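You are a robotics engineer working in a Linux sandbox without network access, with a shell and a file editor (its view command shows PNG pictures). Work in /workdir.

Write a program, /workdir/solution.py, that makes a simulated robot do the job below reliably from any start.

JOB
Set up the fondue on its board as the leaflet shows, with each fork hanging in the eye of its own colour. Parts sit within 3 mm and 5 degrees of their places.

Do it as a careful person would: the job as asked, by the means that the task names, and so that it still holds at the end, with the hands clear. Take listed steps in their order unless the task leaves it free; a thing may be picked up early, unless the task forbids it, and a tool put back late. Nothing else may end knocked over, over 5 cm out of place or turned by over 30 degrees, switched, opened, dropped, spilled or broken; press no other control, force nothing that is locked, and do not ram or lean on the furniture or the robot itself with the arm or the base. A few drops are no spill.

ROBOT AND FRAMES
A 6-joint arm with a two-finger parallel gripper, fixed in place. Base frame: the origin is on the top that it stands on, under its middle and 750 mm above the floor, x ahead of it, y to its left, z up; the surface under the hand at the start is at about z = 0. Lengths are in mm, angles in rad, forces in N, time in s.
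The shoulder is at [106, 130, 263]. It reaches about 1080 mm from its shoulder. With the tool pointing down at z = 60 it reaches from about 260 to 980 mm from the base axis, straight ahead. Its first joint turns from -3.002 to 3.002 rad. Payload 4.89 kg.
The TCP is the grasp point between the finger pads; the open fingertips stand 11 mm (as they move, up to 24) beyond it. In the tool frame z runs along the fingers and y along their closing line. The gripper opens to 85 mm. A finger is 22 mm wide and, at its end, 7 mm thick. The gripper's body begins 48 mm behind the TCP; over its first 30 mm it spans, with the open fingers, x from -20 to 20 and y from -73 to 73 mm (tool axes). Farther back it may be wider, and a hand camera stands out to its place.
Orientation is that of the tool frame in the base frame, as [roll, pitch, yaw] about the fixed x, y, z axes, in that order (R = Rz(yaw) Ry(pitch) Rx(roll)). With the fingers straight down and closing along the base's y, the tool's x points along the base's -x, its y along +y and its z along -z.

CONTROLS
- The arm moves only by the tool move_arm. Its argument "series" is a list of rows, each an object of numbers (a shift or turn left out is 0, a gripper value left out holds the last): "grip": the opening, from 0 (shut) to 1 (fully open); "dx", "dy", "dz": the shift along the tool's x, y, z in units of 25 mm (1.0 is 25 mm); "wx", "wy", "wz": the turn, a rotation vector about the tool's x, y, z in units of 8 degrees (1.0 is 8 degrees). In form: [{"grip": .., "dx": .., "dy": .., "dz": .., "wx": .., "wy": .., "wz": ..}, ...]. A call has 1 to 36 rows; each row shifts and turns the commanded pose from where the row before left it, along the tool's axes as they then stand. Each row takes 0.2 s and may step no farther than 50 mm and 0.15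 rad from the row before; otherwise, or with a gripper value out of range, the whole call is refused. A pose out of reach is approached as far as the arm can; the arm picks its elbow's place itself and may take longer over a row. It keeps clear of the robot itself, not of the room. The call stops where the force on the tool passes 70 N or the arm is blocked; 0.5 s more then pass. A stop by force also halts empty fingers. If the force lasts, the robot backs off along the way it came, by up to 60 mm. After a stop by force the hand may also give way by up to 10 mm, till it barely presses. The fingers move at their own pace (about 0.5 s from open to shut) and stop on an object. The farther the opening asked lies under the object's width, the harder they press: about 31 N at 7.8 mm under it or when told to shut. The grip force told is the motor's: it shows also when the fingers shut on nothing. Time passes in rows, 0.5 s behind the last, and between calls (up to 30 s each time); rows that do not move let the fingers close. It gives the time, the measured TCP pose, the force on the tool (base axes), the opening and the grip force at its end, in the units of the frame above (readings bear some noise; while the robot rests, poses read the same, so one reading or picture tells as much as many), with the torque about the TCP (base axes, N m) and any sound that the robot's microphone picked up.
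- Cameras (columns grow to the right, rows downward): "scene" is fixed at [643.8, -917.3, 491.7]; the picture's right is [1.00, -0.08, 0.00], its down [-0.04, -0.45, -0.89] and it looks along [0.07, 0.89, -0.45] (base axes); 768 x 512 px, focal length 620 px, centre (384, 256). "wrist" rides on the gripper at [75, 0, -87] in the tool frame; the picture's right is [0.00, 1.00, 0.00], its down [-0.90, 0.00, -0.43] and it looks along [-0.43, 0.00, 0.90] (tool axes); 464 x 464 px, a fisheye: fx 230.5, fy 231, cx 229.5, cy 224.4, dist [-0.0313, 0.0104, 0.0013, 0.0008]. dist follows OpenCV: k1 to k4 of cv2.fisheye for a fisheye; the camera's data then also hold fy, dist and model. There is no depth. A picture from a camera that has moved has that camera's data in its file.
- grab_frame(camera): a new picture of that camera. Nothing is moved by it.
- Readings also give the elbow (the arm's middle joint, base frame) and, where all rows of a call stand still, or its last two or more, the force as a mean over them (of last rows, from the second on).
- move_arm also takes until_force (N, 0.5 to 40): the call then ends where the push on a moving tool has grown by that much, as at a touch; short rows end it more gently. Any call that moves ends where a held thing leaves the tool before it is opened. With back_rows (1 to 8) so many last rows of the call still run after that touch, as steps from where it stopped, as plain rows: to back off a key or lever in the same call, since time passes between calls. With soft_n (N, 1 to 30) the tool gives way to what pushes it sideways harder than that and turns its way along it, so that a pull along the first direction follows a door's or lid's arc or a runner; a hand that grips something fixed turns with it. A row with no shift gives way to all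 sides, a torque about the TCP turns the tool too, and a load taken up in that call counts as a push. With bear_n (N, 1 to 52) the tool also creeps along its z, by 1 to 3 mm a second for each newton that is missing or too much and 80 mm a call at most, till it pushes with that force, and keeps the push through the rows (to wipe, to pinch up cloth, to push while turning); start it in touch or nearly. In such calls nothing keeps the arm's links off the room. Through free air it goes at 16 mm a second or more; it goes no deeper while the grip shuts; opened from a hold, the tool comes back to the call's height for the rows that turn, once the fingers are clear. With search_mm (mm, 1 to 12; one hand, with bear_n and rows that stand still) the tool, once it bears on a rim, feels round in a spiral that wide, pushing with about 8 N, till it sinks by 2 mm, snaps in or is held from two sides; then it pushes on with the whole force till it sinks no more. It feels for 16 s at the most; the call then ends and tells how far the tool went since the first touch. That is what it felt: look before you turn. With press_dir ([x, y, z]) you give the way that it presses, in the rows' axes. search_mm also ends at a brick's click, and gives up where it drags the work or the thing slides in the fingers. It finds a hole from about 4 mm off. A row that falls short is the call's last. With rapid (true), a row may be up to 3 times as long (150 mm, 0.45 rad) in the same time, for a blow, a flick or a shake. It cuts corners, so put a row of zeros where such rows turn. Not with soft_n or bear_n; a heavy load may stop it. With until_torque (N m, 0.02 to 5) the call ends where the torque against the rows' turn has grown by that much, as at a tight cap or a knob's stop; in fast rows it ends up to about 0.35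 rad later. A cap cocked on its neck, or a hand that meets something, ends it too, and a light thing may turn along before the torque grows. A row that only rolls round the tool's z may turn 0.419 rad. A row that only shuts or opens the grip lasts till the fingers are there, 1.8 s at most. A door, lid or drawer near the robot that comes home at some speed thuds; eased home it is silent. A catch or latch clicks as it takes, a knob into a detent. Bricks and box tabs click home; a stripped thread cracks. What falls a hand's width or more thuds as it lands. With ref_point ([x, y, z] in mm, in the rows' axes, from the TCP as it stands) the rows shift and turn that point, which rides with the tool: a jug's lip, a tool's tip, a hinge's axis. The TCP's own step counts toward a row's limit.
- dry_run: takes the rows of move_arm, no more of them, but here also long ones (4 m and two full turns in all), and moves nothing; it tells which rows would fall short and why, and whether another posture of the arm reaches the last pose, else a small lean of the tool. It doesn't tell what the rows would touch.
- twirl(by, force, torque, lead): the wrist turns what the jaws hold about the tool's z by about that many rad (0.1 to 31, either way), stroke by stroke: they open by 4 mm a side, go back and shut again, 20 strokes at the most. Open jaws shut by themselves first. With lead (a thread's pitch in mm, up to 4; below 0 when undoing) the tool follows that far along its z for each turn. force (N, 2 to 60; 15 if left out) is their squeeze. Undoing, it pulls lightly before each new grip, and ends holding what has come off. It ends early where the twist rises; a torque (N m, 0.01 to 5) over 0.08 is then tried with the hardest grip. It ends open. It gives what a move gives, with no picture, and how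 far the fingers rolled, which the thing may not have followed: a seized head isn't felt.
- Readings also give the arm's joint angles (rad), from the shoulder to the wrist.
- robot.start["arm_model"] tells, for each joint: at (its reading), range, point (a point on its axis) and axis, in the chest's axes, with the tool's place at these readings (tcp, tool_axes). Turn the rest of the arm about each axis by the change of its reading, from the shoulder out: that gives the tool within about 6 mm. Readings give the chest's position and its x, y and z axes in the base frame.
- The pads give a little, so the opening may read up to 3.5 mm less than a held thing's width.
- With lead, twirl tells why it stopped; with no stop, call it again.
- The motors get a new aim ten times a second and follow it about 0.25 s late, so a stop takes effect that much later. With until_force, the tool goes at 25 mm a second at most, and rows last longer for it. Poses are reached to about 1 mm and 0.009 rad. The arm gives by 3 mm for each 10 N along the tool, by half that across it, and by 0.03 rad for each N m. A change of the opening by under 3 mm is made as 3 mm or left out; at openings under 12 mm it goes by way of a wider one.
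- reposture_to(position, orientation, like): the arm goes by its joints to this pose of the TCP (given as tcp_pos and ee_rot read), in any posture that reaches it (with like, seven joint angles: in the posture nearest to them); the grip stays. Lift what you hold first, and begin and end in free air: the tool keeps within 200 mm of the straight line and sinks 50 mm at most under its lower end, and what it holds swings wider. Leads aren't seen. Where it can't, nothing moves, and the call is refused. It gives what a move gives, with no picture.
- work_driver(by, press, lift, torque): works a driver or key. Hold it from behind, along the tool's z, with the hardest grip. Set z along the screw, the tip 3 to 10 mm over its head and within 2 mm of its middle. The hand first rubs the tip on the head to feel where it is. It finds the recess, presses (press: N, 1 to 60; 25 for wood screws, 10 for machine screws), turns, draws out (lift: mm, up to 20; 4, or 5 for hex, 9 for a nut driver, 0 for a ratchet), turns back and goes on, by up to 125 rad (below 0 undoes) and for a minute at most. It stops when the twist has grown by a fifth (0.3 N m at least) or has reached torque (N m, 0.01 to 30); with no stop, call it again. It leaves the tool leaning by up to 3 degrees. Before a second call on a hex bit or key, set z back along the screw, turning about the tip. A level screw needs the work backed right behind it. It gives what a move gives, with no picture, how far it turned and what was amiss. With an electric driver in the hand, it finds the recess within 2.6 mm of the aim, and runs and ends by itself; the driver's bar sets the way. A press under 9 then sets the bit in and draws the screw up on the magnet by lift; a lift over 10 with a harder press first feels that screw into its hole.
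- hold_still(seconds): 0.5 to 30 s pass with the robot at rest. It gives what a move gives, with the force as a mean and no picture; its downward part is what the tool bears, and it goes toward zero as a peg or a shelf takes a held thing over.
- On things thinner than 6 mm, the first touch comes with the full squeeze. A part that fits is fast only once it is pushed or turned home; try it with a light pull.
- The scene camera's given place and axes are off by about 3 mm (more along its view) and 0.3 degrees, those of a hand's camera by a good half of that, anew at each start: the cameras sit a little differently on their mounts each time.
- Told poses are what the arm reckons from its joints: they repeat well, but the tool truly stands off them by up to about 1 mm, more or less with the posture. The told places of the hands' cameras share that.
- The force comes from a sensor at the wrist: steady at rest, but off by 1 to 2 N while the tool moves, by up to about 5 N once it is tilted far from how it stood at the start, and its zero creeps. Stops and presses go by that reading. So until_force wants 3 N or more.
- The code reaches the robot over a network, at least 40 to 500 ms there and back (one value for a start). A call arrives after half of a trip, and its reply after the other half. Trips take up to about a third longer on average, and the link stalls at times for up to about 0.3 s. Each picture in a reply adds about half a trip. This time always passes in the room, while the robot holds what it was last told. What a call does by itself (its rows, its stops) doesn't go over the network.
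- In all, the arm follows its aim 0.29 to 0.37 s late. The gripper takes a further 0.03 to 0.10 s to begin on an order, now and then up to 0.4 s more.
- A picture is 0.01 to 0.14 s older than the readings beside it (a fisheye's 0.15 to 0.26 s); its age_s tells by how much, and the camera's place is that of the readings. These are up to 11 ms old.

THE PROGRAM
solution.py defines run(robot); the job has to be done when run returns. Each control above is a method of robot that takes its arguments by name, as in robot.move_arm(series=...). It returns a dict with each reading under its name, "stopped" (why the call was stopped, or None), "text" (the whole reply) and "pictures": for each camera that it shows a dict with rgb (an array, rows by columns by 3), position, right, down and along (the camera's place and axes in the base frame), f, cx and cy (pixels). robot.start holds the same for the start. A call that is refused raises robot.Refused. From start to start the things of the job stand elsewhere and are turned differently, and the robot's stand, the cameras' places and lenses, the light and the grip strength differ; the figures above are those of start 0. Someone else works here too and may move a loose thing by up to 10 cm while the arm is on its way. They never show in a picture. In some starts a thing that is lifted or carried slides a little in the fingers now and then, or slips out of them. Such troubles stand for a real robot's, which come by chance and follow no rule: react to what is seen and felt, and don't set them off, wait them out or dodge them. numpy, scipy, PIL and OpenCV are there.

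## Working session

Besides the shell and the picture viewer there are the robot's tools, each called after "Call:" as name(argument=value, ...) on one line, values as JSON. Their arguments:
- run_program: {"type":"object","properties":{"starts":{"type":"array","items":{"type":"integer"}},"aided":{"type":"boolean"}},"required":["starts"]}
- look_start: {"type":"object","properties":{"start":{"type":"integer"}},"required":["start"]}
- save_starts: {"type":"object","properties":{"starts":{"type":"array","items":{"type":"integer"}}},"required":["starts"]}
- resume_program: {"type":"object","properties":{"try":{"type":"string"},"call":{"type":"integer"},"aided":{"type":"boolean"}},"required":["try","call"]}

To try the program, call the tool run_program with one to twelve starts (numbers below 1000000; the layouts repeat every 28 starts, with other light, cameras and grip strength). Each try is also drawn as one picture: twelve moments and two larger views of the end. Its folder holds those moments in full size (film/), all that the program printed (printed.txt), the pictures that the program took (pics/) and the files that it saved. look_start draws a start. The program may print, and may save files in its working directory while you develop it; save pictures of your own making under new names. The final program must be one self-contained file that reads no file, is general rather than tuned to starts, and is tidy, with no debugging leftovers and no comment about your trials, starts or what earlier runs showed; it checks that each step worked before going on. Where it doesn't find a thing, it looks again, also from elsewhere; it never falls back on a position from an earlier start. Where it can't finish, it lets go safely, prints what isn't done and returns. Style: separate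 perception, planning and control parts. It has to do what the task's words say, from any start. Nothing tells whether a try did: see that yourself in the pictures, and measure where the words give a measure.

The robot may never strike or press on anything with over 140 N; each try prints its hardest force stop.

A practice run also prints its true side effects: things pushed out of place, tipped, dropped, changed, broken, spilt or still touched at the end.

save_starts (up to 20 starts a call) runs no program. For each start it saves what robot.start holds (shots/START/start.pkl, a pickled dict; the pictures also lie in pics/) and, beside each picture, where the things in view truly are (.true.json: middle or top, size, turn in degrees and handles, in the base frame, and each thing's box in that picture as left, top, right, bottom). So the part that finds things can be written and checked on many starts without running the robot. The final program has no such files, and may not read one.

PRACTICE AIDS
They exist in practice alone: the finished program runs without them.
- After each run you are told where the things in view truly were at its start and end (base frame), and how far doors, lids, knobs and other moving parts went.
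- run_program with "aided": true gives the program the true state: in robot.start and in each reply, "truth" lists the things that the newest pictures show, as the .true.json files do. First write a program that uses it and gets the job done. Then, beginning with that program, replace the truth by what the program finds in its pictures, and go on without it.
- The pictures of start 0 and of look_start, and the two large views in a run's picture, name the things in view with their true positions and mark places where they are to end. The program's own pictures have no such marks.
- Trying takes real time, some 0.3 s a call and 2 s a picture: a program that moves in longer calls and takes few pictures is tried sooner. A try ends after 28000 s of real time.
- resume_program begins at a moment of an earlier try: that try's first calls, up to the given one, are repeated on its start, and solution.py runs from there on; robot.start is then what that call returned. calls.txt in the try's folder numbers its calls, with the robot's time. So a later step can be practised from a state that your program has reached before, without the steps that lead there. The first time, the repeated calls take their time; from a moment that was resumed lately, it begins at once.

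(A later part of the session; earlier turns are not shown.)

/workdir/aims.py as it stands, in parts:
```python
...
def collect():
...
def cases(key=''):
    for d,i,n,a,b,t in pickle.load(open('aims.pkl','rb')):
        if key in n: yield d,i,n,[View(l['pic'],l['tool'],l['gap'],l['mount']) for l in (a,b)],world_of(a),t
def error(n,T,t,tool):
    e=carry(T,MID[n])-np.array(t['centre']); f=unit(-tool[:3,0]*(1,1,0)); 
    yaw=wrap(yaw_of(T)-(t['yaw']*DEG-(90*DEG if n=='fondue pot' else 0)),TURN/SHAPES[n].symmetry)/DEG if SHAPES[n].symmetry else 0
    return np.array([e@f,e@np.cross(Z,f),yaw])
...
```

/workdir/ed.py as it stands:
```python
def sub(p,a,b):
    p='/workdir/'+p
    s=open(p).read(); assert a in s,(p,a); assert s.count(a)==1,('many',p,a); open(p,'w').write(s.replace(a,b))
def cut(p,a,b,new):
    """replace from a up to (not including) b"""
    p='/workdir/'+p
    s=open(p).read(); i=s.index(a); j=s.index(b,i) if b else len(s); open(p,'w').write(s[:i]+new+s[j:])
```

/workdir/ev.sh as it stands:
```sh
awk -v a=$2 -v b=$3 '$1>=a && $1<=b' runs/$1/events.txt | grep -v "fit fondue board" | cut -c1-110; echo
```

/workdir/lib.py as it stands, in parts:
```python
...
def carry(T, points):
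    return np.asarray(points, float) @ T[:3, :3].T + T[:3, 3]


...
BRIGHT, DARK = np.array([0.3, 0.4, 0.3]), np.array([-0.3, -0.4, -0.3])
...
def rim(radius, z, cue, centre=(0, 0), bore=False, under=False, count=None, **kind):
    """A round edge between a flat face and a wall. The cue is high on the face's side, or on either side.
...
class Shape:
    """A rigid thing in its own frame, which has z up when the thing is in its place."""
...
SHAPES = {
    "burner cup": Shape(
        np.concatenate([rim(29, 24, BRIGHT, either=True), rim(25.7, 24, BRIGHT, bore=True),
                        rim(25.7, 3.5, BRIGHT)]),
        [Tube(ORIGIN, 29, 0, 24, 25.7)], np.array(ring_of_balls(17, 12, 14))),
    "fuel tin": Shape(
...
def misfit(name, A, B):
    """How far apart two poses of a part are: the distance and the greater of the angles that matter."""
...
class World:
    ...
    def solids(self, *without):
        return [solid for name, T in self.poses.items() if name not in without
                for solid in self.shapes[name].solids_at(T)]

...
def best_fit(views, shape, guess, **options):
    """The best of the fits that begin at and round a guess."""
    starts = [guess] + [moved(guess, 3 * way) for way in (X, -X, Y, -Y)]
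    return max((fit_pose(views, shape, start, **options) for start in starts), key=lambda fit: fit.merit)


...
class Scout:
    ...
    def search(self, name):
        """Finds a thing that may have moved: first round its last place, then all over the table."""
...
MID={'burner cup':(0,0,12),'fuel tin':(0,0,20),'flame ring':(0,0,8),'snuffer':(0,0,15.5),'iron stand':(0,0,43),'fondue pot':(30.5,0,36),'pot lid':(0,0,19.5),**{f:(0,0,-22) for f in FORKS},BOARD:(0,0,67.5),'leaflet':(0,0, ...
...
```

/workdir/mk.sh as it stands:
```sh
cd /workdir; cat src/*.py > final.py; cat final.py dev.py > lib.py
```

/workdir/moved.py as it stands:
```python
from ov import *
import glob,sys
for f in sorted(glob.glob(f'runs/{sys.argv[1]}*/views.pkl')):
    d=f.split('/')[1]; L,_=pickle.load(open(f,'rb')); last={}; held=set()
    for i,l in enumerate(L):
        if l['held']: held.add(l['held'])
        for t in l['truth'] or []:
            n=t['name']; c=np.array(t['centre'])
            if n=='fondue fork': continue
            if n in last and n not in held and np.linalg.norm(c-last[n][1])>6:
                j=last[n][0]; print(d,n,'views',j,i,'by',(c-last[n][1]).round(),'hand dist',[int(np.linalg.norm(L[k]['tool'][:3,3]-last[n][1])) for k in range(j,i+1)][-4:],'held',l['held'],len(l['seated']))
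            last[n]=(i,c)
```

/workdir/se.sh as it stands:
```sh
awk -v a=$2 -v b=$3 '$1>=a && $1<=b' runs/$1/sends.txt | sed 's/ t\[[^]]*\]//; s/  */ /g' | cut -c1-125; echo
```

Call:
run_program(starts=[65,66,67,68,69,70,71,72], aided=true)

```text
start 65: the program ran to its end; ended at 775 s after 438 calls; force stops 0; side effects: none; picture: runs/017_start65/film.png
truly, at the start (base frame, mm): fondue board middle [469.0, -410.0, 68.0], turned 171.0 degrees; burner cup middle [956.0, -527.0, 12.0], turned 92.0 degrees; fuel tin middle [566.0, -624.0, 20.0], turned -138.0 degrees; flame ring middle [435.0, -621.0, 8.0], turned 161.0 degrees; snuffer middle [308.0, -572.0, 16.0], turned 113.0 degrees; iron stand middle [792.0, -586.0, 43.0], turned 10.0 degrees; fondue pot middle [801.0, -403.0, 36.0], turned 96.0 degrees; pot lid middle [197.0, -338.0, 20.0], turned 26.0 degrees; fondue fork middle [139.0, -605.0, 20.0], turned -78.0 degrees; fondue fork middle [131.0, -570.0, 20.0], turned -78.0 degrees; fondue fork middle [123.0, -535.0, 20.0], turned -78.0 degrees; fondue fork middle [116.0, -500.0, 20.0], turned -78.0 degrees; fork rest middle [125.0, -553.0, 12.0], turned -168.0 degrees
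truly, at the end (base frame, mm): fondue board middle [469.0, -410.0, 68.0], turned 171.0 degrees; burner cup middle [528.0, -420.0, 30.0], turned 138.0 degrees; fuel tin middle [529.0, -420.0, 42.0], turned -130.0 degrees; flame ring middle [528.0, -420.0, 58.0], turned -179.0 degrees; snuffer middle [425.0, -353.0, 34.0], turned 109.0 degrees; iron stand middle [528.0, -420.0, 61.0], turned 50.0 degrees; fondue pot middle [533.0, -390.0, 133.0], turned 170.0 degrees; pot lid middle [528.0, -420.0, 182.0], turned 64.0 degrees; fondue fork middle [349.0, -410.0, 113.0], turned 143.0 degrees; fondue fork middle [362.0, -335.0, 113.0], turned -31.0 degrees; fondue fork middle [344.0, -447.0, 113.0], turned -109.0 degrees; fondue fork middle [356.0, -372.0, 113.0], turned 131.0 degrees; leaflet middle [615.0, -119.0, 133.0], turned -11.0 degrees
The fondue is set up.

start 66: the program ran to its end; ended at 74 s after 61 calls; force stops 0; side effects: none; picture: runs/017_start66/film.png
truly, at the start (base frame, mm): fondue board middle [539.0, -148.0, 68.0], turned 0.0 degrees; burner cup middle [989.0, -322.0, 12.0], turned -74.0 degrees; fuel tin middle [387.0, -338.0, 20.0], turned -15.0 degrees; flame ring middle [470.0, -335.0, 8.0], turned 114.0 degrees; snuffer middle [551.0, -383.0, 16.0], turned -149.0 degrees; iron stand middle [817.0, -358.0, 43.0], turned 77.0 degrees; fondue pot middle [849.0, -145.0, 36.0], turned 106.0 degrees; pot lid middle [250.0, -68.0, 20.0], turned -112.0 degrees; fondue fork middle [216.0, -351.0, 20.0], turned -102.0 degrees; fondue fork middle [223.0, -315.0, 20.0], turned -102.0 degrees; fondue fork middle [230.0, -280.0, 20.0], turned -102.0 degrees; fondue fork middle [238.0, -245.0, 20.0], turned -102.0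 degrees; fork rest middle [225.0, -297.0, 12.0], turned 168.0 degrees
truly, at the end (base frame, mm): fondue board middle [518.0, -89.0, 68.0], turned 1.0 degrees; burner cup middle [989.0, -322.0, 12.0], turned -74.0 degrees; fuel tin middle [387.0, -338.0, 20.0], turned -15.0 degrees; flame ring middle [470.0, -335.0, 8.0], turned 114.0 degrees; snuffer middle [551.0, -383.0, 16.0], turned -149.0 degrees; iron stand middle [817.0, -358.0, 43.0], turned 77.0 degrees; fondue pot middle [849.0, -145.0, 36.0], turned 106.0 degrees; pot lid middle [250.0, -68.0, 20.0], turned -112.0 degrees; fondue fork middle [216.0, -351.0, 20.0], turned -102.0 degrees; fondue fork middle [223.0, -315.0, 20.0], turned -102.0 degrees; fondue fork middle [230.0, -280.0, 20.0], turned -102.0 degrees; fondue fork middle [238.0, -245.0, 20.0], turned -102.0 degrees; leaflet middle [608.0, 115.0, 133.0], turned -8.0 degrees
try: _run(robot)
         ~~~~^^^^^^^
  File "solution.py", line 2052, in run
    job.assemble()
    ~~~~~~~~~~~~^^
  File "solution.py", line 2032, in assemble
    self.persist(self.scout.survey)
    ~~~~~~~~~~~~^^^^^^^^^^^^^^^^^^^
  File "solution.py", line 1960, in persist
    return action()
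  File "solution.py", line 1413, in survey
    self.calibrate()
    ~~~~~~~~~~~~~~^^
  File "solution.py", line 1449, in calibrate
    if BOARD in world.doubts and not self.search(BOARD):
                                     ~~~~~~~~~~~^^^^^^^
  File "solution.py", line 2106, in g
    r=f(self,*a,**k)
  File "solution.py", line 1491, in search
    if misfit(name, last, world.poses[name])[0] < 4:
       ~~~~~~^^^^^^^^^^^^^^^^^^^^^^^^^^^^^^^
  File "solution.py", line 372, in misfit
    d, shape = difference(A, B), SHAPES[name]
                                 ~~~~~~^^^^^^
KeyError: 'fondue board'

9 ?fondue board

start 67: the program ran to its end; ended at 772 s after 404 calls; force stops 0; side effects: none; picture: runs/017_start67/film.png
truly, at the start (base frame, mm): fondue board middle [637.0, 24.0, 68.0], turned 50.0 degrees; burner cup middle [1047.0, 345.0, 12.0], turned 174.0 degrees; fuel tin middle [900.0, 43.0, 20.0], turned 56.0 degrees; flame ring middle [765.0, -79.0, 8.0], turned 59.0 degrees; snuffer middle [714.0, -149.0, 16.0], turned 24.0 degrees; iron stand middle [971.0, 139.0, 43.0], turned 52.0 degrees; fondue pot middle [850.0, 292.0, 36.0], turned 155.0 degrees; pot lid middle [353.0, -77.0, 20.0], turned 80.0 degrees; fondue fork middle [562.0, -357.0, 20.0], turned -53.0 degrees; fondue fork middle [540.0, -329.0, 20.0], turned -53.0 degrees; fondue fork middle [518.0, -300.0, 20.0], turned -53.0 degrees; fondue fork middle [496.0, -272.0, 20.0], turned -53.0 degrees; fork rest middle [527.0, -316.0, 12.0], turned -143.0 degrees
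truly, at the end (base frame, mm): fondue board middle [637.0, 24.0, 68.0], turned 50.0 degrees; burner cup middle [598.0, -22.0, 30.0], turned -145.0 degrees; fuel tin middle [599.0, -22.0, 42.0], turned 22.0 degrees; flame ring middle [599.0, -22.0, 58.0], turned 60.0 degrees; snuffer middle [708.0, 32.0, 34.0], turned 56.0 degrees; iron stand middle [598.0, -22.0, 61.0], turned 50.0 degrees; fondue pot middle [622.0, -41.0, 133.0], turned 51.0 degrees; pot lid middle [598.0, -22.0, 182.0], turned 107.0 degrees; fondue fork middle [697.0, 126.0, 113.0], turned 87.0 degrees; fondue fork middle [756.0, 78.0, 113.0], turned 86.0 degrees; fondue fork middle [669.0, 151.0, 113.0], turned 99.0 degrees; fondue fork middle [726.0, 103.0, 113.0], turned 87.0 degrees; leaflet middle [583.0, 376.0, 133.0], turned 46.0 degrees
The fondue is set up.

start 68: the program ran to its end; ended at 884 s after 499 calls; force stops 0; side effects: none; picture: runs/017_start68/film.png
truly, at the start (base frame, mm): fondue board middle [584.0, -56.0, 68.0], turned 178.0 degrees; burner cup middle [1012.0, -232.0, 12.0], turned 76.0 degrees; fuel tin middle [577.0, -242.0, 20.0], turned 32.0 degrees; flame ring middle [686.0, -246.0, 8.0], turned 31.0 degrees; snuffer middle [412.0, -253.0, 16.0], turned 19.0 degrees; iron stand middle [839.0, -252.0, 43.0], turned 1.0 degrees; fondue pot middle [933.0, -53.0, 36.0], turned 99.0 degrees; pot lid middle [298.0, -39.0, 20.0], turned 20.0 degrees; fondue fork middle [256.0, -285.0, 20.0], turned -93.0 degrees; fondue fork middle [257.0, -249.0, 20.0], turned -93.0 degrees; fondue fork middle [259.0, -213.0, 20.0], turned -93.0 degrees; fondue fork middle [261.0, -177.0, 20.0], turned -93.0 degrees; leaflet middle [677.0, 195.0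, 133.0], turned -1.0 degrees
truly, at the end (base frame, mm): fondue board middle [584.0, -56.0, 68.0], turned 178.0 degrees; burner cup middle [645.0, -59.0, 30.0], turned 45.0 degrees; fuel tin middle [645.0, -59.0, 42.0], turned 48.0 degrees; flame ring middle [644.0, -59.0, 58.0], turned 47.0 degrees; snuffer middle [535.0, -5.0, 34.0], turned 17.0 degrees; iron stand middle [644.0, -59.0, 61.0], turned 58.0 degrees; fondue pot middle [645.0, -29.0, 133.0], turned 178.0 degrees; pot lid middle [643.0, -59.0, 182.0], turned 18.0 degrees; fondue fork middle [466.0, -72.0, 113.0], turned 146.0 degrees; fondue fork middle [468.0, 5.0, 113.0], turned 6.0 degrees; fondue fork middle [465.0, -109.0, 113.0], turned 140.0 degrees; fondue fork middle [467.0, -34.0, 113.0], turned 151.0 degrees; leaflet middle [677.0, 195.0, 133.0], turned -1.0 degrees
The fondue is set up.
19 ?iron stand | 19 burner cup: something near it has moved | 25 burner cup short 4 False | 26 burner cup short 6 False

start 69: the program ran to its end; ended at 690 s after 363 calls; force stops 0; side effects: none; picture: runs/017_start69/film.png
truly, at the start (base frame, mm): fondue board middle [552.0, -15.0, 68.0], turned 43.0 degrees; burner cup middle [1019.0, 190.0, 12.0], turned -64.0 degrees; fuel tin middle [565.0, -201.0, 20.0], turned 31.0 degrees; flame ring middle [658.0, -176.0, 8.0], turned 77.0 degrees; snuffer middle [781.0, -17.0, 16.0], turned 99.0 degrees; iron stand middle [902.0, 36.0, 43.0], turned -48.0 degrees; fondue pot middle [848.0, 201.0, 36.0], turned -46.0 degrees; pot lid middle [315.0, -154.0, 20.0], turned 39.0 degrees; fondue fork middle [480.0, -321.0, 20.0], turned -37.0 degrees; fondue fork middle [451.0, -300.0, 20.0], turned -37.0 degrees; fondue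 fork middle [422.0, -278.0, 20.0], turned -37.0 degrees; fondue fork middle [393.0, -257.0, 20.0], turned -37.0 degrees; leaflet middle [463.0, 279.0, 133.0], turned 32.0 degrees
truly, at the end (base frame, mm): fondue board middle [552.0, -15.0, 68.0], turned 43.0 degrees; burner cup middle [508.0, -56.0, 30.0], turned -10.0 degrees; fuel tin middle [507.0, -57.0, 42.0], turned 43.0 degrees; flame ring middle [508.0, -57.0, 58.0], turned 82.0 degrees; snuffer middle [623.0, -17.0, 34.0], turned 99.0 degrees; iron stand middle [508.0, -56.0, 61.0], turned -77.0 degrees; fondue pot middle [529.0, -79.0, 133.0], turned 43.0 degrees; pot lid middle [507.0, -57.0, 182.0], turned 75.0 degrees; fondue fork middle [626.0, 78.0, 113.0], turned 93.0 degrees; fondue fork middle [677.0, 23.0, 113.0], turned 19.0 degrees; fondue fork middle [600.0, 106.0, 113.0], turned -9.0 degrees; fondue fork middle [652.0, 50.0, 113.0], turned 80.0 degrees; leaflet middle [463.0, 279.0, 133.0], turned 32.0 degrees
The fondue is set up.

start 70: the program ran to its end; ended at 901 s after 521 calls; force stops 0; side effects: none; picture: runs/017_start70/film.png
truly, at the start (base frame, mm): fondue board middle [509.0, -169.0, 68.0], turned 3.0 degrees; burner cup middle [956.0, -358.0, 12.0], turned -5.0 degrees; fuel tin middle [319.0, -319.0, 20.0], turned -136.0 degrees; flame ring middle [424.0, -363.0, 8.0], turned -86.0 degrees; snuffer middle [536.0, -343.0, 16.0], turned 120.0 degrees; iron stand middle [774.0, -345.0, 43.0], turned -81.0 degrees; fondue pot middle [908.0, -129.0, 36.0], turned -83.0 degrees; pot lid middle [214.0, -121.0, 20.0], turned -31.0 degrees; fondue fork middle [168.0, -373.0, 20.0], turned -95.0 degrees; fondue fork middle [171.0, -337.0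, 20.0], turned -95.0 degrees; fondue fork middle [174.0, -302.0, 20.0], turned -95.0 degrees; fondue fork middle [177.0, -266.0, 20.0], turned -95.0 degrees; leaflet middle [582.0, 111.0, 133.0], turned 0.0 degrees
truly, at the end (base frame, mm): fondue board middle [509.0, -169.0, 68.0], turned 3.0 degrees; burner cup middle [449.0, -172.0, 30.0], turned -21.0 degrees; fuel tin middle [449.0, -172.0, 42.0], turned -103.0 degrees; flame ring middle [449.0, -173.0, 58.0], turned -65.0 degrees; snuffer middle [563.0, -216.0, 34.0], turned 147.0 degrees; iron stand middle [449.0, -172.0, 61.0], turned -118.0 degrees; fondue pot middle [450.0, -203.0, 133.0], turned 4.0 degrees; pot lid middle [448.0, -171.0, 182.0], turned -35.0 degrees; fondue fork middle [625.0, -144.0, 113.0], turned 16.0 degrees; fondue fork middle [630.0, -220.0, 113.0], turned 10.0 degrees; fondue fork middle [624.0, -106.0, 113.0], turned 38.0 degrees; fondue fork middle [627.0, -182.0, 113.0], turned 25.0 degrees; leaflet middle [582.0, 111.0, 133.0], turned 0.0 degrees
The fondue is set up.
48 iron stand short 10 False | 49 iron stand short 13 False | 50 iron stand short 6 True

start 71: the program ran to its end; ended at 752 s after 392 calls; force stops 0; side effects: none; picture: runs/017_start71/film.png
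truly, at the start (base frame, mm): fondue board middle [573.0, -10.0, 68.0], turned 43.0 degrees; burner cup middle [959.0, 180.0, 12.0], turned 92.0 degrees; fuel tin middle [637.0, -219.0, 20.0], turned 69.0 degrees; flame ring middle [824.0, -87.0, 8.0], turned 57.0 degrees; snuffer middle [731.0, -69.0, 16.0], turned 105.0 degrees; iron stand middle [907.0, 21.0, 43.0], turned 128.0 degrees; fondue pot middle [878.0, 331.0, 36.0], turned 123.0 degrees; pot lid middle [337.0, -137.0, 20.0], turned 57.0 degrees; fondue fork middle [449.0, -429.0, 20.0], turned -72.0 degrees; fondue fork middle [438.0, -395.0, 20.0], turned -72.0 degrees; fondue fork middle [426.0, -361.0, 20.0], turned -72.0 degrees; fondue fork middle [415.0, -327.0, 20.0], turned -72.0 degrees; fork rest middle [430.0, -379.0, 12.0], turned -162.0 degrees
truly, at the end (base frame, mm): fondue board middle [573.0, -10.0, 68.0], turned 43.0 degrees; burner cup middle [529.0, -52.0, 30.0], turned 62.0 degrees; fuel tin middle [529.0, -52.0, 42.0], turned 79.0 degrees; flame ring middle [530.0, -52.0, 58.0], turned 29.0 degrees; snuffer middle [645.0, -12.0, 34.0], turned 135.0 degrees; iron stand middle [530.0, -52.0, 61.0], turned 163.0 degrees; fondue pot middle [549.0, -73.0, 133.0], turned 44.0 degrees; pot lid middle [528.0, -52.0, 182.0], turned 88.0 degrees; fondue fork middle [646.0, 85.0, 113.0], turned -23.0 degrees; fondue fork middle [698.0, 29.0, 113.0], turned 77.0 degrees; fondue fork middle [620.0, 112.0, 113.0], turned -17.0 degrees; fondue fork middle [671.0, 56.0, 113.0], turned -24.0 degrees; leaflet middle [486.0, 299.0, 133.0], turned 47.0 degrees
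The fondue is set up.

start 72: the program ran to its end; ended at 1208 s after 686 calls; force stops 0; side effects: none; picture: runs/017_start72/film.png
truly, at the start (base frame, mm): fondue board middle [477.0, -426.0, 68.0], turned -2.0 degrees; burner cup middle [950.0, -551.0, 12.0], turned -119.0 degrees; fuel tin middle [318.0, -612.0, 20.0], turned -178.0 degrees; flame ring middle [458.0, -603.0, 8.0], turned 84.0 degrees; snuffer middle [593.0, -635.0, 16.0], turned -81.0 degrees; iron stand middle [769.0, -574.0, 43.0], turned -100.0 degrees; fondue pot middle [801.0, -391.0, 36.0], turned 100.0 degrees; pot lid middle [203.0, -293.0, 20.0], turned -27.0 degrees; fondue fork middle [159.0, -610.0, 20.0], turned -98.0 degrees; fondue fork middle [164.0, -575.0, 20.0], turned -98.0 degrees; fondue fork middle [168.0, -539.0, 20.0], turned -98.0 degrees; fondue fork middle [173.0, -503.0, 20.0], turned -98.0 degrees; fork rest middle [164.0, -557.0, 12.0], turned 172.0 degrees
truly, at the end (base frame, mm): fondue board middle [477.0, -426.0, 68.0], turned -2.0 degrees; burner cup middle [417.0, -424.0, 30.0], turned -73.0 degrees; fuel tin middle [417.0, -424.0, 42.0], turned -162.0 degrees; flame ring middle [417.0, -424.0, 58.0], turned 88.0 degrees; snuffer middle [526.0, -477.0, 34.0], turned -48.0 degrees; iron stand middle [416.0, -423.0, 61.0], turned -122.0 degrees; fondue pot middle [416.0, -452.0, 133.0], turned -2.0 degrees; pot lid middle [416.0, -424.0, 182.0], turned 1.0 degrees; fondue fork middle [595.0, -410.0, 113.0], turned 62.0 degrees; fondue fork middle [592.0, -486.0, 113.0], turned 11.0 degrees; fondue fork middle [596.0, -372.0, 113.0], turned 91.0 degrees; fondue fork middle [594.0, -449.0, 113.0], turned 18.0 degrees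; leaflet middle [636.0, -142.0, 133.0], turned -4.0 degrees
The fondue is set up.
```

```bash
cd /workdir; python - <<'E'
from ed import *
sub('src/f2_scout.py','if misfit(name, last, world.poses[name])[0] < 4:','if np.linalg.norm((world.poses[name] - last)[:3, 3]) < 4:')
E
sh ev.sh 017_start68 18 28; sh se.sh 017_start68 24 26; sh ev.sh 017_start70 44 51; sh se.sh 017_start70 47 49; python moved.py 017; cat runs/017*/events.txt | grep fit_in_seat | awk '{print $4,$5,$6}' | sort | head -70 | tr '\n' ';'
```

```text
18 118s identify blue fork True err -0.3,-0.4,0.0 tilt 90
18 118s identify fuel tin True err -0.3,1.0,-0.1 tilt 0
18 118s identify flame ring True err 1.0,1.6,0.1 tilt 0
18 118s identify snuffer True err 0.3,0.5,0.4 tilt 0
18 118s identify burner cup True err 3.1,1.2,0.1 tilt 0
18 132s approach  burner cup cost 1.3 lean 25 w 58 seat
19 133s DOUBT iron stand err -19.0,75.4,0.1 tilt 0
19 133s measure burner cup 0.69/144 err 1.3,0.4,0.1 tilt 0
19 133s TROUBLE burner cup: something near it has moved doubts {'iron stand'}
19 135s recover  
21 147s search iron stand True err 0.2,0.7,0.5 tilt 0
21 156s approach  burner cup cost 1.3 lean 25 w 58 seat
22 157s measure burner cup 0.61/144 err 1.5,1.1,0.1 tilt 0
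23 161s measure burner cup 0.63/286 err 1.5,1.2,0.2 tilt 0
24 178s board_is_there fondue board True 0.90/295 err -0.1,1.3,0.4 tilt 0
24 191s lower burner cup 4.4 err 2.2,-0.5,0.5 tilt 1
25 193s is_home burner cup False err 1.8,-0.4,0.4 tilt 2
25 205s lower burner cup 5.9 err 1.8,-0.4,0.4 tilt 2
26 207s is_home burner cup False err 2.2,-0.6,-0.1 tilt 2
26 220s lower burner cup -0.5 err 2.2,-0.6,-0.1 tilt 2
26 220s is_home burner cup True err 2.2,-0.6,-0.1 tilt 2
27 229s approach  fuel tin cost 0.1 lean 0 w 48 seat
28 230s measure fuel tin 0.54/115 err 1.3,0.2,-0.1 tilt 0

24 180.0 n1 p[642.4 -58.7 97.3] off[ 0.5 -0. -0.4] 0.1 f[-0.6 -1. -0.2] gap 57.6 29.1 
24 183.2 n12 p[641.3 -57.8 66.1] off[-0.6 0.9 -0.3] 0.1 f[ 1.4 -0.5 0.2] gap 57.6 28.1 
24 184.5 n2 p[642.2 -58.8 66.1] off[ 0.3 -0.1 -0.3] 0.5 f[ 0.9 -1.3 -1.2] gap 57.6 28.7 
24 185.8 n2 p[642.7 -59. 67.3] off[ 0.8 -0.3 0.9] 0.1 f[ 0.6 -0.3 -1. ] gap 57.6 27.9 
24 187.0 n2 p[641.6 -58.2 65.8] off[-0.3 0.5 -0.6] 0.1 f[ 0.1 -0.9 -1.2] gap 57.6 28.3 
24 189.9 n17 p[641. -58.8 56.1] off[-0.9 -0.1 12.7] 0.1 f[ 0.3 -0.1 -0.3] gap 57.6 28.2 stopped in row 11: the force on the t
25 194.8 n5 p[642.1 -58.4 70.1] off[ 0.2 0.3 -0.3] 0.7 f[-0.4 -0.7 -0.5] gap 57.6 28.9 
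25 196.2 n2 p[644.7 -60.2 70.4] off[ 0.2 -0.6 0.3] 0.2 f[-0.7 -0.6 -0.3] gap 57.6 29.0 
25 197.6 n3 p[644. -59.6 66.4] off[-0.5 0. 0. ] 0.2 f[-0.1 -1.1 -0.5] gap 57.6 28.7 
25 198.9 n2 p[645.4 -59.5 66. ] off[ 0.9 0.1 -0.4] 0.3 f[ 0.2 -0.8 0. ] gap 57.6 28.7 
25 200.1 n2 p[644. -59.9 66.5] off[-0.5 -0.3 0.1] 0.2 f[ 0.3 -0.7 -0.7] gap 57.6 28.7 
25 201.3 n2 p[644.9 -58.9 66.4] off[0.4 0.7 0. ] 0.2 f[ 0.2 -1.2 -1.1] gap 57.6 28.6 
25 203.9 n17 p[644.7 -59.5 57.3] off[ 0.2 0.1 13.9] 0.2 f[ 0.2 -0.4 0.7] gap 57.6 28.2 stopped in row 9: the force on the too
26 208.7 n4 p[644.6 -59.5 69.8] off[ 0.1 0.1 -0.6] 0.3 f[-0.1 -0.8 -1. ] gap 57.6 28.3 
26 210.1 n3 p[639.6 -58.7 70.7] off[ 0.2 -0.9 0.9] 0.2 f[ 0.2 -1.2 -1.7] gap 57.6 28.6 
26 211.6 n3 p[639.6 -57. 66.5] off[0.2 0.8 0.1] 0.2 f[ 0.5 -1.2 -0.6] gap 57.6 28.5 
26 212.8 n2 p[639. -57.8 66. ] off[-0.4 -0. -0.4] 0.3 f[ 0.6 -0.2 -0.6] gap 57.6 28.4 
26 214.0 n2 p[639. -57.8 66. ] off[-0.4 -0. -0.4] 0.3 f[ 0.5 -0.3 -0.4] gap 57.6 28.4 
26 215.3 n2 p[639.7 -58.3 66.6] off[ 0.3 -0.5 0.2] 0.2 f[ 0. 0.1 -0.1] gap 57.6 28.7 
26 218.8 n17 p[640.1 -58.1 50.9] off[ 0.7 -0.3 7.5] 0.2 f[-0.2 -0.8 1.1] gap 57.6 28.8 stopped in row 14: the force on the to
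26 222.1 n3 p[639.2 -57.4 51. ] off[-0.9 0.7 0.1] 0.5 f[ 0.4 -0.9 0.1] gap 70.9 0.0 
26 224.4 n7 p[605.2 -45.5 127.6] off[ 0.3 -0.3 -0.2] 0.1 f[ 0.3 -1.5 0.2] gap 71.2 0.1 

44 352s approach  iron stand cost 0.2 lean 0 w 19.4 seat
45 353s measure iron stand 0.86/191 err 0.1,0.0,0.6 tilt 0
46 358s measure iron stand 0.83/370 err 0.0,0.1,0.9 tilt 0
47 377s board_is_there fondue board True 0.78/223 err 0.4,-0.3,0.8 tilt 0
47 391s lower iron stand 9.9 err 1.3,0.2,-4.6 tilt 1
48 392s is_home iron stand False err -0.0,0.2,-3.6 tilt 0
48 404s lower iron stand 13.0 err -0.0,0.2,-3.6 tilt 0
49 405s is_home iron stand False err 0.7,-0.1,-3.8 tilt 1
49 416s lower iron stand 6.1 err 0.7,-0.1,-3.8 tilt 1
50 417s is_home iron stand True err -0.3,1.1,-4.0 tilt 1
51 427s approach  fondue pot cost 1.8 lean 0 w 6 seat

47 378.2 n2 p[ 494.1 -142.7 193.3] off[-0.3 -0.4 -0.3] 0.2 f[-0.3 -0.3 -3.4] gap 19.6 25.8 
47 383.9 n24 p[ 493.7 -142.5 126.1] off[-0.7 -0.2 0.3] 0.4 f[-0.1 0. -2.7] gap 19.6 25.9 
47 385.0 n2 p[ 494.9 -142.2 126.1] off[0.5 0.1 0.3] 0.3 f[ 0. -0.1 -3.3] gap 19.6 25.8 
47 386.2 n2 p[ 495. -142.2 125.5] off[ 0.6 0.1 -0.3] 0.2 f[-0.3 0. -3.5] gap 19.6 26.0 
47 387.4 n2 p[ 493.9 -142.5 125.4] off[-0.5 -0.2 -0.4] 0.4 f[ 0.2 -0.1 -3.5] gap 19.6 25.5 
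47 390.0 n18 p[ 494. -143. 118.2] off[-0.4 -0.7 17.4] 0.5 f[-0.7 -0.3 -3. ] gap 19.6 25.5 stopped in row 9: the force on the 
48 394.3 n4 p[ 494.7 -142. 130. ] off[ 0.3 0.3 -0.7] 0.3 f[-0.6 0. -3.9] gap 19.6 25.7 
48 395.5 n2 p[ 493.1 -140.4 130.1] off[ 0.1 -0.4 0.2] 0.4 f[-0.4 0. -3.7] gap 19.6 26.3 
48 397.0 n3 p[ 492.7 -139. 126. ] off[-0.3 1. 0.2] 0.4 f[ 0. -0.3 -3.2] gap 19.6 26.3 
48 398.1 n2 p[ 492.6 -141. 125.3] off[-0.4 -1. -0.5] 0.3 f[-0.2 0.2 -3.2] gap 19.6 25.6 
48 399.3 n2 p[ 493.1 -139.6 126.8] off[0.1 0.4 1. ] 0.1 f[-0.2 -0.1 -4. ] gap 19.6 25.6 
48 400.5 n2 p[ 493.5 -140.6 125. ] off[ 0.5 -0.6 -0.8] 0.1 f[-0.1 0.1 -3.5] gap 19.6 25.4 
48 402.2 n18 p[ 493.1 -140.6 121.7] off[ 0.1 -0.6 20.9] 0.2 f[-0.4 0.1 -3.4] gap 19.6 25.6 stopped in row 5: the force on the
49 406.6 n4 p[ 492.8 -139.5 134.2] off[-0.2 0.5 0.4] 0.2 f[-0.4 -0.3 -4.1] gap 19.6 26.2 
49 408.0 n3 p[ 496.3 -144.6 133.9] off[ 0.4 -0. -0.3] 0.4 f[-0.3 -0.2 -3.5] gap 19.6 25.5 
49 409.6 n4 p[ 495.5 -144.8 126.2] off[-0.4 -0.2 0.4] 0.2 f[-0.4 -0.1 -3.1] gap 19.6 25.5 
49 410.8 n2 p[ 495.5 -144.9 126.1] off[-0.4 -0.3 0.3] 0.2 f[-0.3 0. -3.2] gap 19.6 25.6 
49 412.0 n2 p[ 496.2 -144.5 125.5] off[ 0.3 0.1 -0.3] 0.4 f[-0.2 -0.3 -3.3] gap 19.6 25.7 
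49 414.9 n18 p[ 495.5 -144.2 114.3] off[-0.4 0.4 13.5] 0.5 f[-2.1 -0.9 -5.3] gap 19.6 25.6 stopped in row 11: the force on th

017_start66 fondue board views 8 9 by [-21.  59.   0.] hand dist [485, 111] held None 0
017_start68 iron stand views 18 19 by [-20.  74.   0.] hand dist [621, 157] held None 0
017_start72 leaflet views 30 33 by [ 0. 16.  0.] hand dist [338, 596, 666, 253] held None 0
017_start72 leaflet views 61 62 by [  1. -15.   0.] hand dist [259, 265] held None 1
blue fork 0.47/233;blue fork 0.47/233;burner cup 0.00/0;burner cup 0.00/0;burner cup 0.00/0;burner cup 0.00/0;burner cup 0.00/0;burner cup 0.00/0;burner cup 0.00/0;flame ring 0.00/0;flame ring 0.00/0;flame ring 0.00/0;flame ring 0.00/0;flame ring 0.00/0;flame ring 0.00/0;flame ring 0.00/0;flame ring 0.51/106;fondue pot 0.47/139;fuel tin 0.00/0;fuel tin 0.00/0;fuel tin 0.00/0;fuel tin 0.00/0;fuel tin 0.00/0;fuel tin 0.00/0;fuel tin 0.00/0;green fork 0.00/102;green fork 0.00/102;green fork 0.00/102;green fork 0.42/102;green fork 0.44/148;green fork 0.46/175;green fork 0.46/175;iron stand 0.35/90;iron stand 0.35/90;iron stand 0.36/65;iron stand 0.36/65;iron stand 0.38/68;iron stand 0.38/68;iron stand 0.39/111;iron stand 0.39/111;iron stand 0.39/121;iron stand 0.39/121;iron stand 0.41/64;iron stand 0.41/64;iron stand 0.41/66;iron stand 0.41/66;red fork 0.48/86;red fork 0.48/86;red fork 0.53/54;yellow fork 0.00/102;yellow fork 0.00/102;yellow fork 0.46/140;yellow fork 0.46/140;
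```

```bash
cd /workdir; cat > t27.py <<'E'
from aims import *
import re
collect()
O=[]
for f in glob.glob('runs/017*/sends.txt'):
    for l in open(f):
        m=re.search(r' n(\d+) .*off\[([^]]*)\]',l); O.append([int(m[1]),*map(float,m[2].split()),'stopped' in l])
O=np.array(O); ok=(O[1:,4]==0)&(O[:-1,4]==0)&(np.abs(O[1:,1:4]).max(1)<3)&(np.abs(O[:-1,1:4]).max(1)<3)&(np.abs(O[1:,1:4]).max(1)>0.05)
print('autocorr',[round(np.corrcoef(O[1:,k][ok],O[:-1,k][ok])[0,1],2) for k in (1,2,3)],O[1:,1:4][ok].std(0))
C=[c for c in cases('cup') if np.linalg.norm(carry(c[4].poses[c[2]],MID[c[2]])-c[5]['centre'])<12]
def mk(ro=29,ri=25.7,z=24,zf=3.5,extra=[]): return [rim(ro, z, BRIGHT, either=True), rim(ri, z, BRIGHT, bore=True), rim(25.7, zf, BRIGHT)]+extra
foot=[rim(29,0,DARK,under=True,contour=True)]
for k,o in {'old':mk(),'foot':mk(extra=foot),'z23':mk(z=23),'zf2':mk(zf=2),'zf5':mk(zf=5),'ri26':mk(ri=26.2),'ro28.5':mk(ro=28.5),'footzf2':mk(zf=2,extra=foot),'foot28.5':mk(extra=[rim(28.3,0,DARK,under=True,contour=True)])}.items():
    sh=Shape(np.concatenate(o),SHAPES['burner cup'].solids,None); r=[]
    for d,i,n,V,w,t in C:
        f=best_fit(V,sh,w.poses[n],others=w.solids(n)); r.append(np.r_[error(n,f.pose,t,V[1].tool)[:2],f.merit])
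    r=np.array(r); print(k,len(r),'mean',r.mean(0),'sd',r.std(0)[:2],'max %.1f min merit %.2f'%(np.hypot(*r[:,:2].T).max(),r[:,2].min()))
E
python t27.py
```

```text
autocorr [np.float64(-0.2), np.float64(-0.21), np.float64(-0.17)] [0.49 0.52 0.54]
old 41 mean [-0.66 -0.28  0.65] sd [0.57 0.54] max 2.0 min merit 0.54
foot 41 mean [-0.62 -0.28  0.63] sd [0.55 0.51] max 1.9 min merit 0.51
z23 41 mean [-0.52 -0.26  0.6 ] sd [0.53 0.45] max 1.6 min merit 0.49
zf2 41 mean [-0.62 -0.27  0.68] sd [0.53 0.49] max 1.8 min merit 0.51
zf5 41 mean [-0.69 -0.3   0.56] sd [0.58 0.54] max 2.0 min merit 0.40
ri26 41 mean [-0.65 -0.33  0.63] sd [0.58 0.55] max 2.1 min merit 0.46
ro28.5 41 mean [-0.66 -0.37  0.59] sd [0.77 0.62] max 2.5 min merit 0.52
footzf2 41 mean [-0.58 -0.24  0.67] sd [0.52 0.47] max 1.8 min merit 0.53
foot28.5 41 mean [-0.65 -0.28  0.64] sd [0.59 0.53] max 2.0 min merit 0.54
```

```bash
cd /workdir; python - <<'E'
from ed import *
sub('src/b_set.py','rim(25.7, 3.5, BRIGHT)','rim(25.7, 2.7, BRIGHT)')
E
sh mk.sh; cp lib.py solution.py; python -c "import lib"
```

```text
(no output)
```

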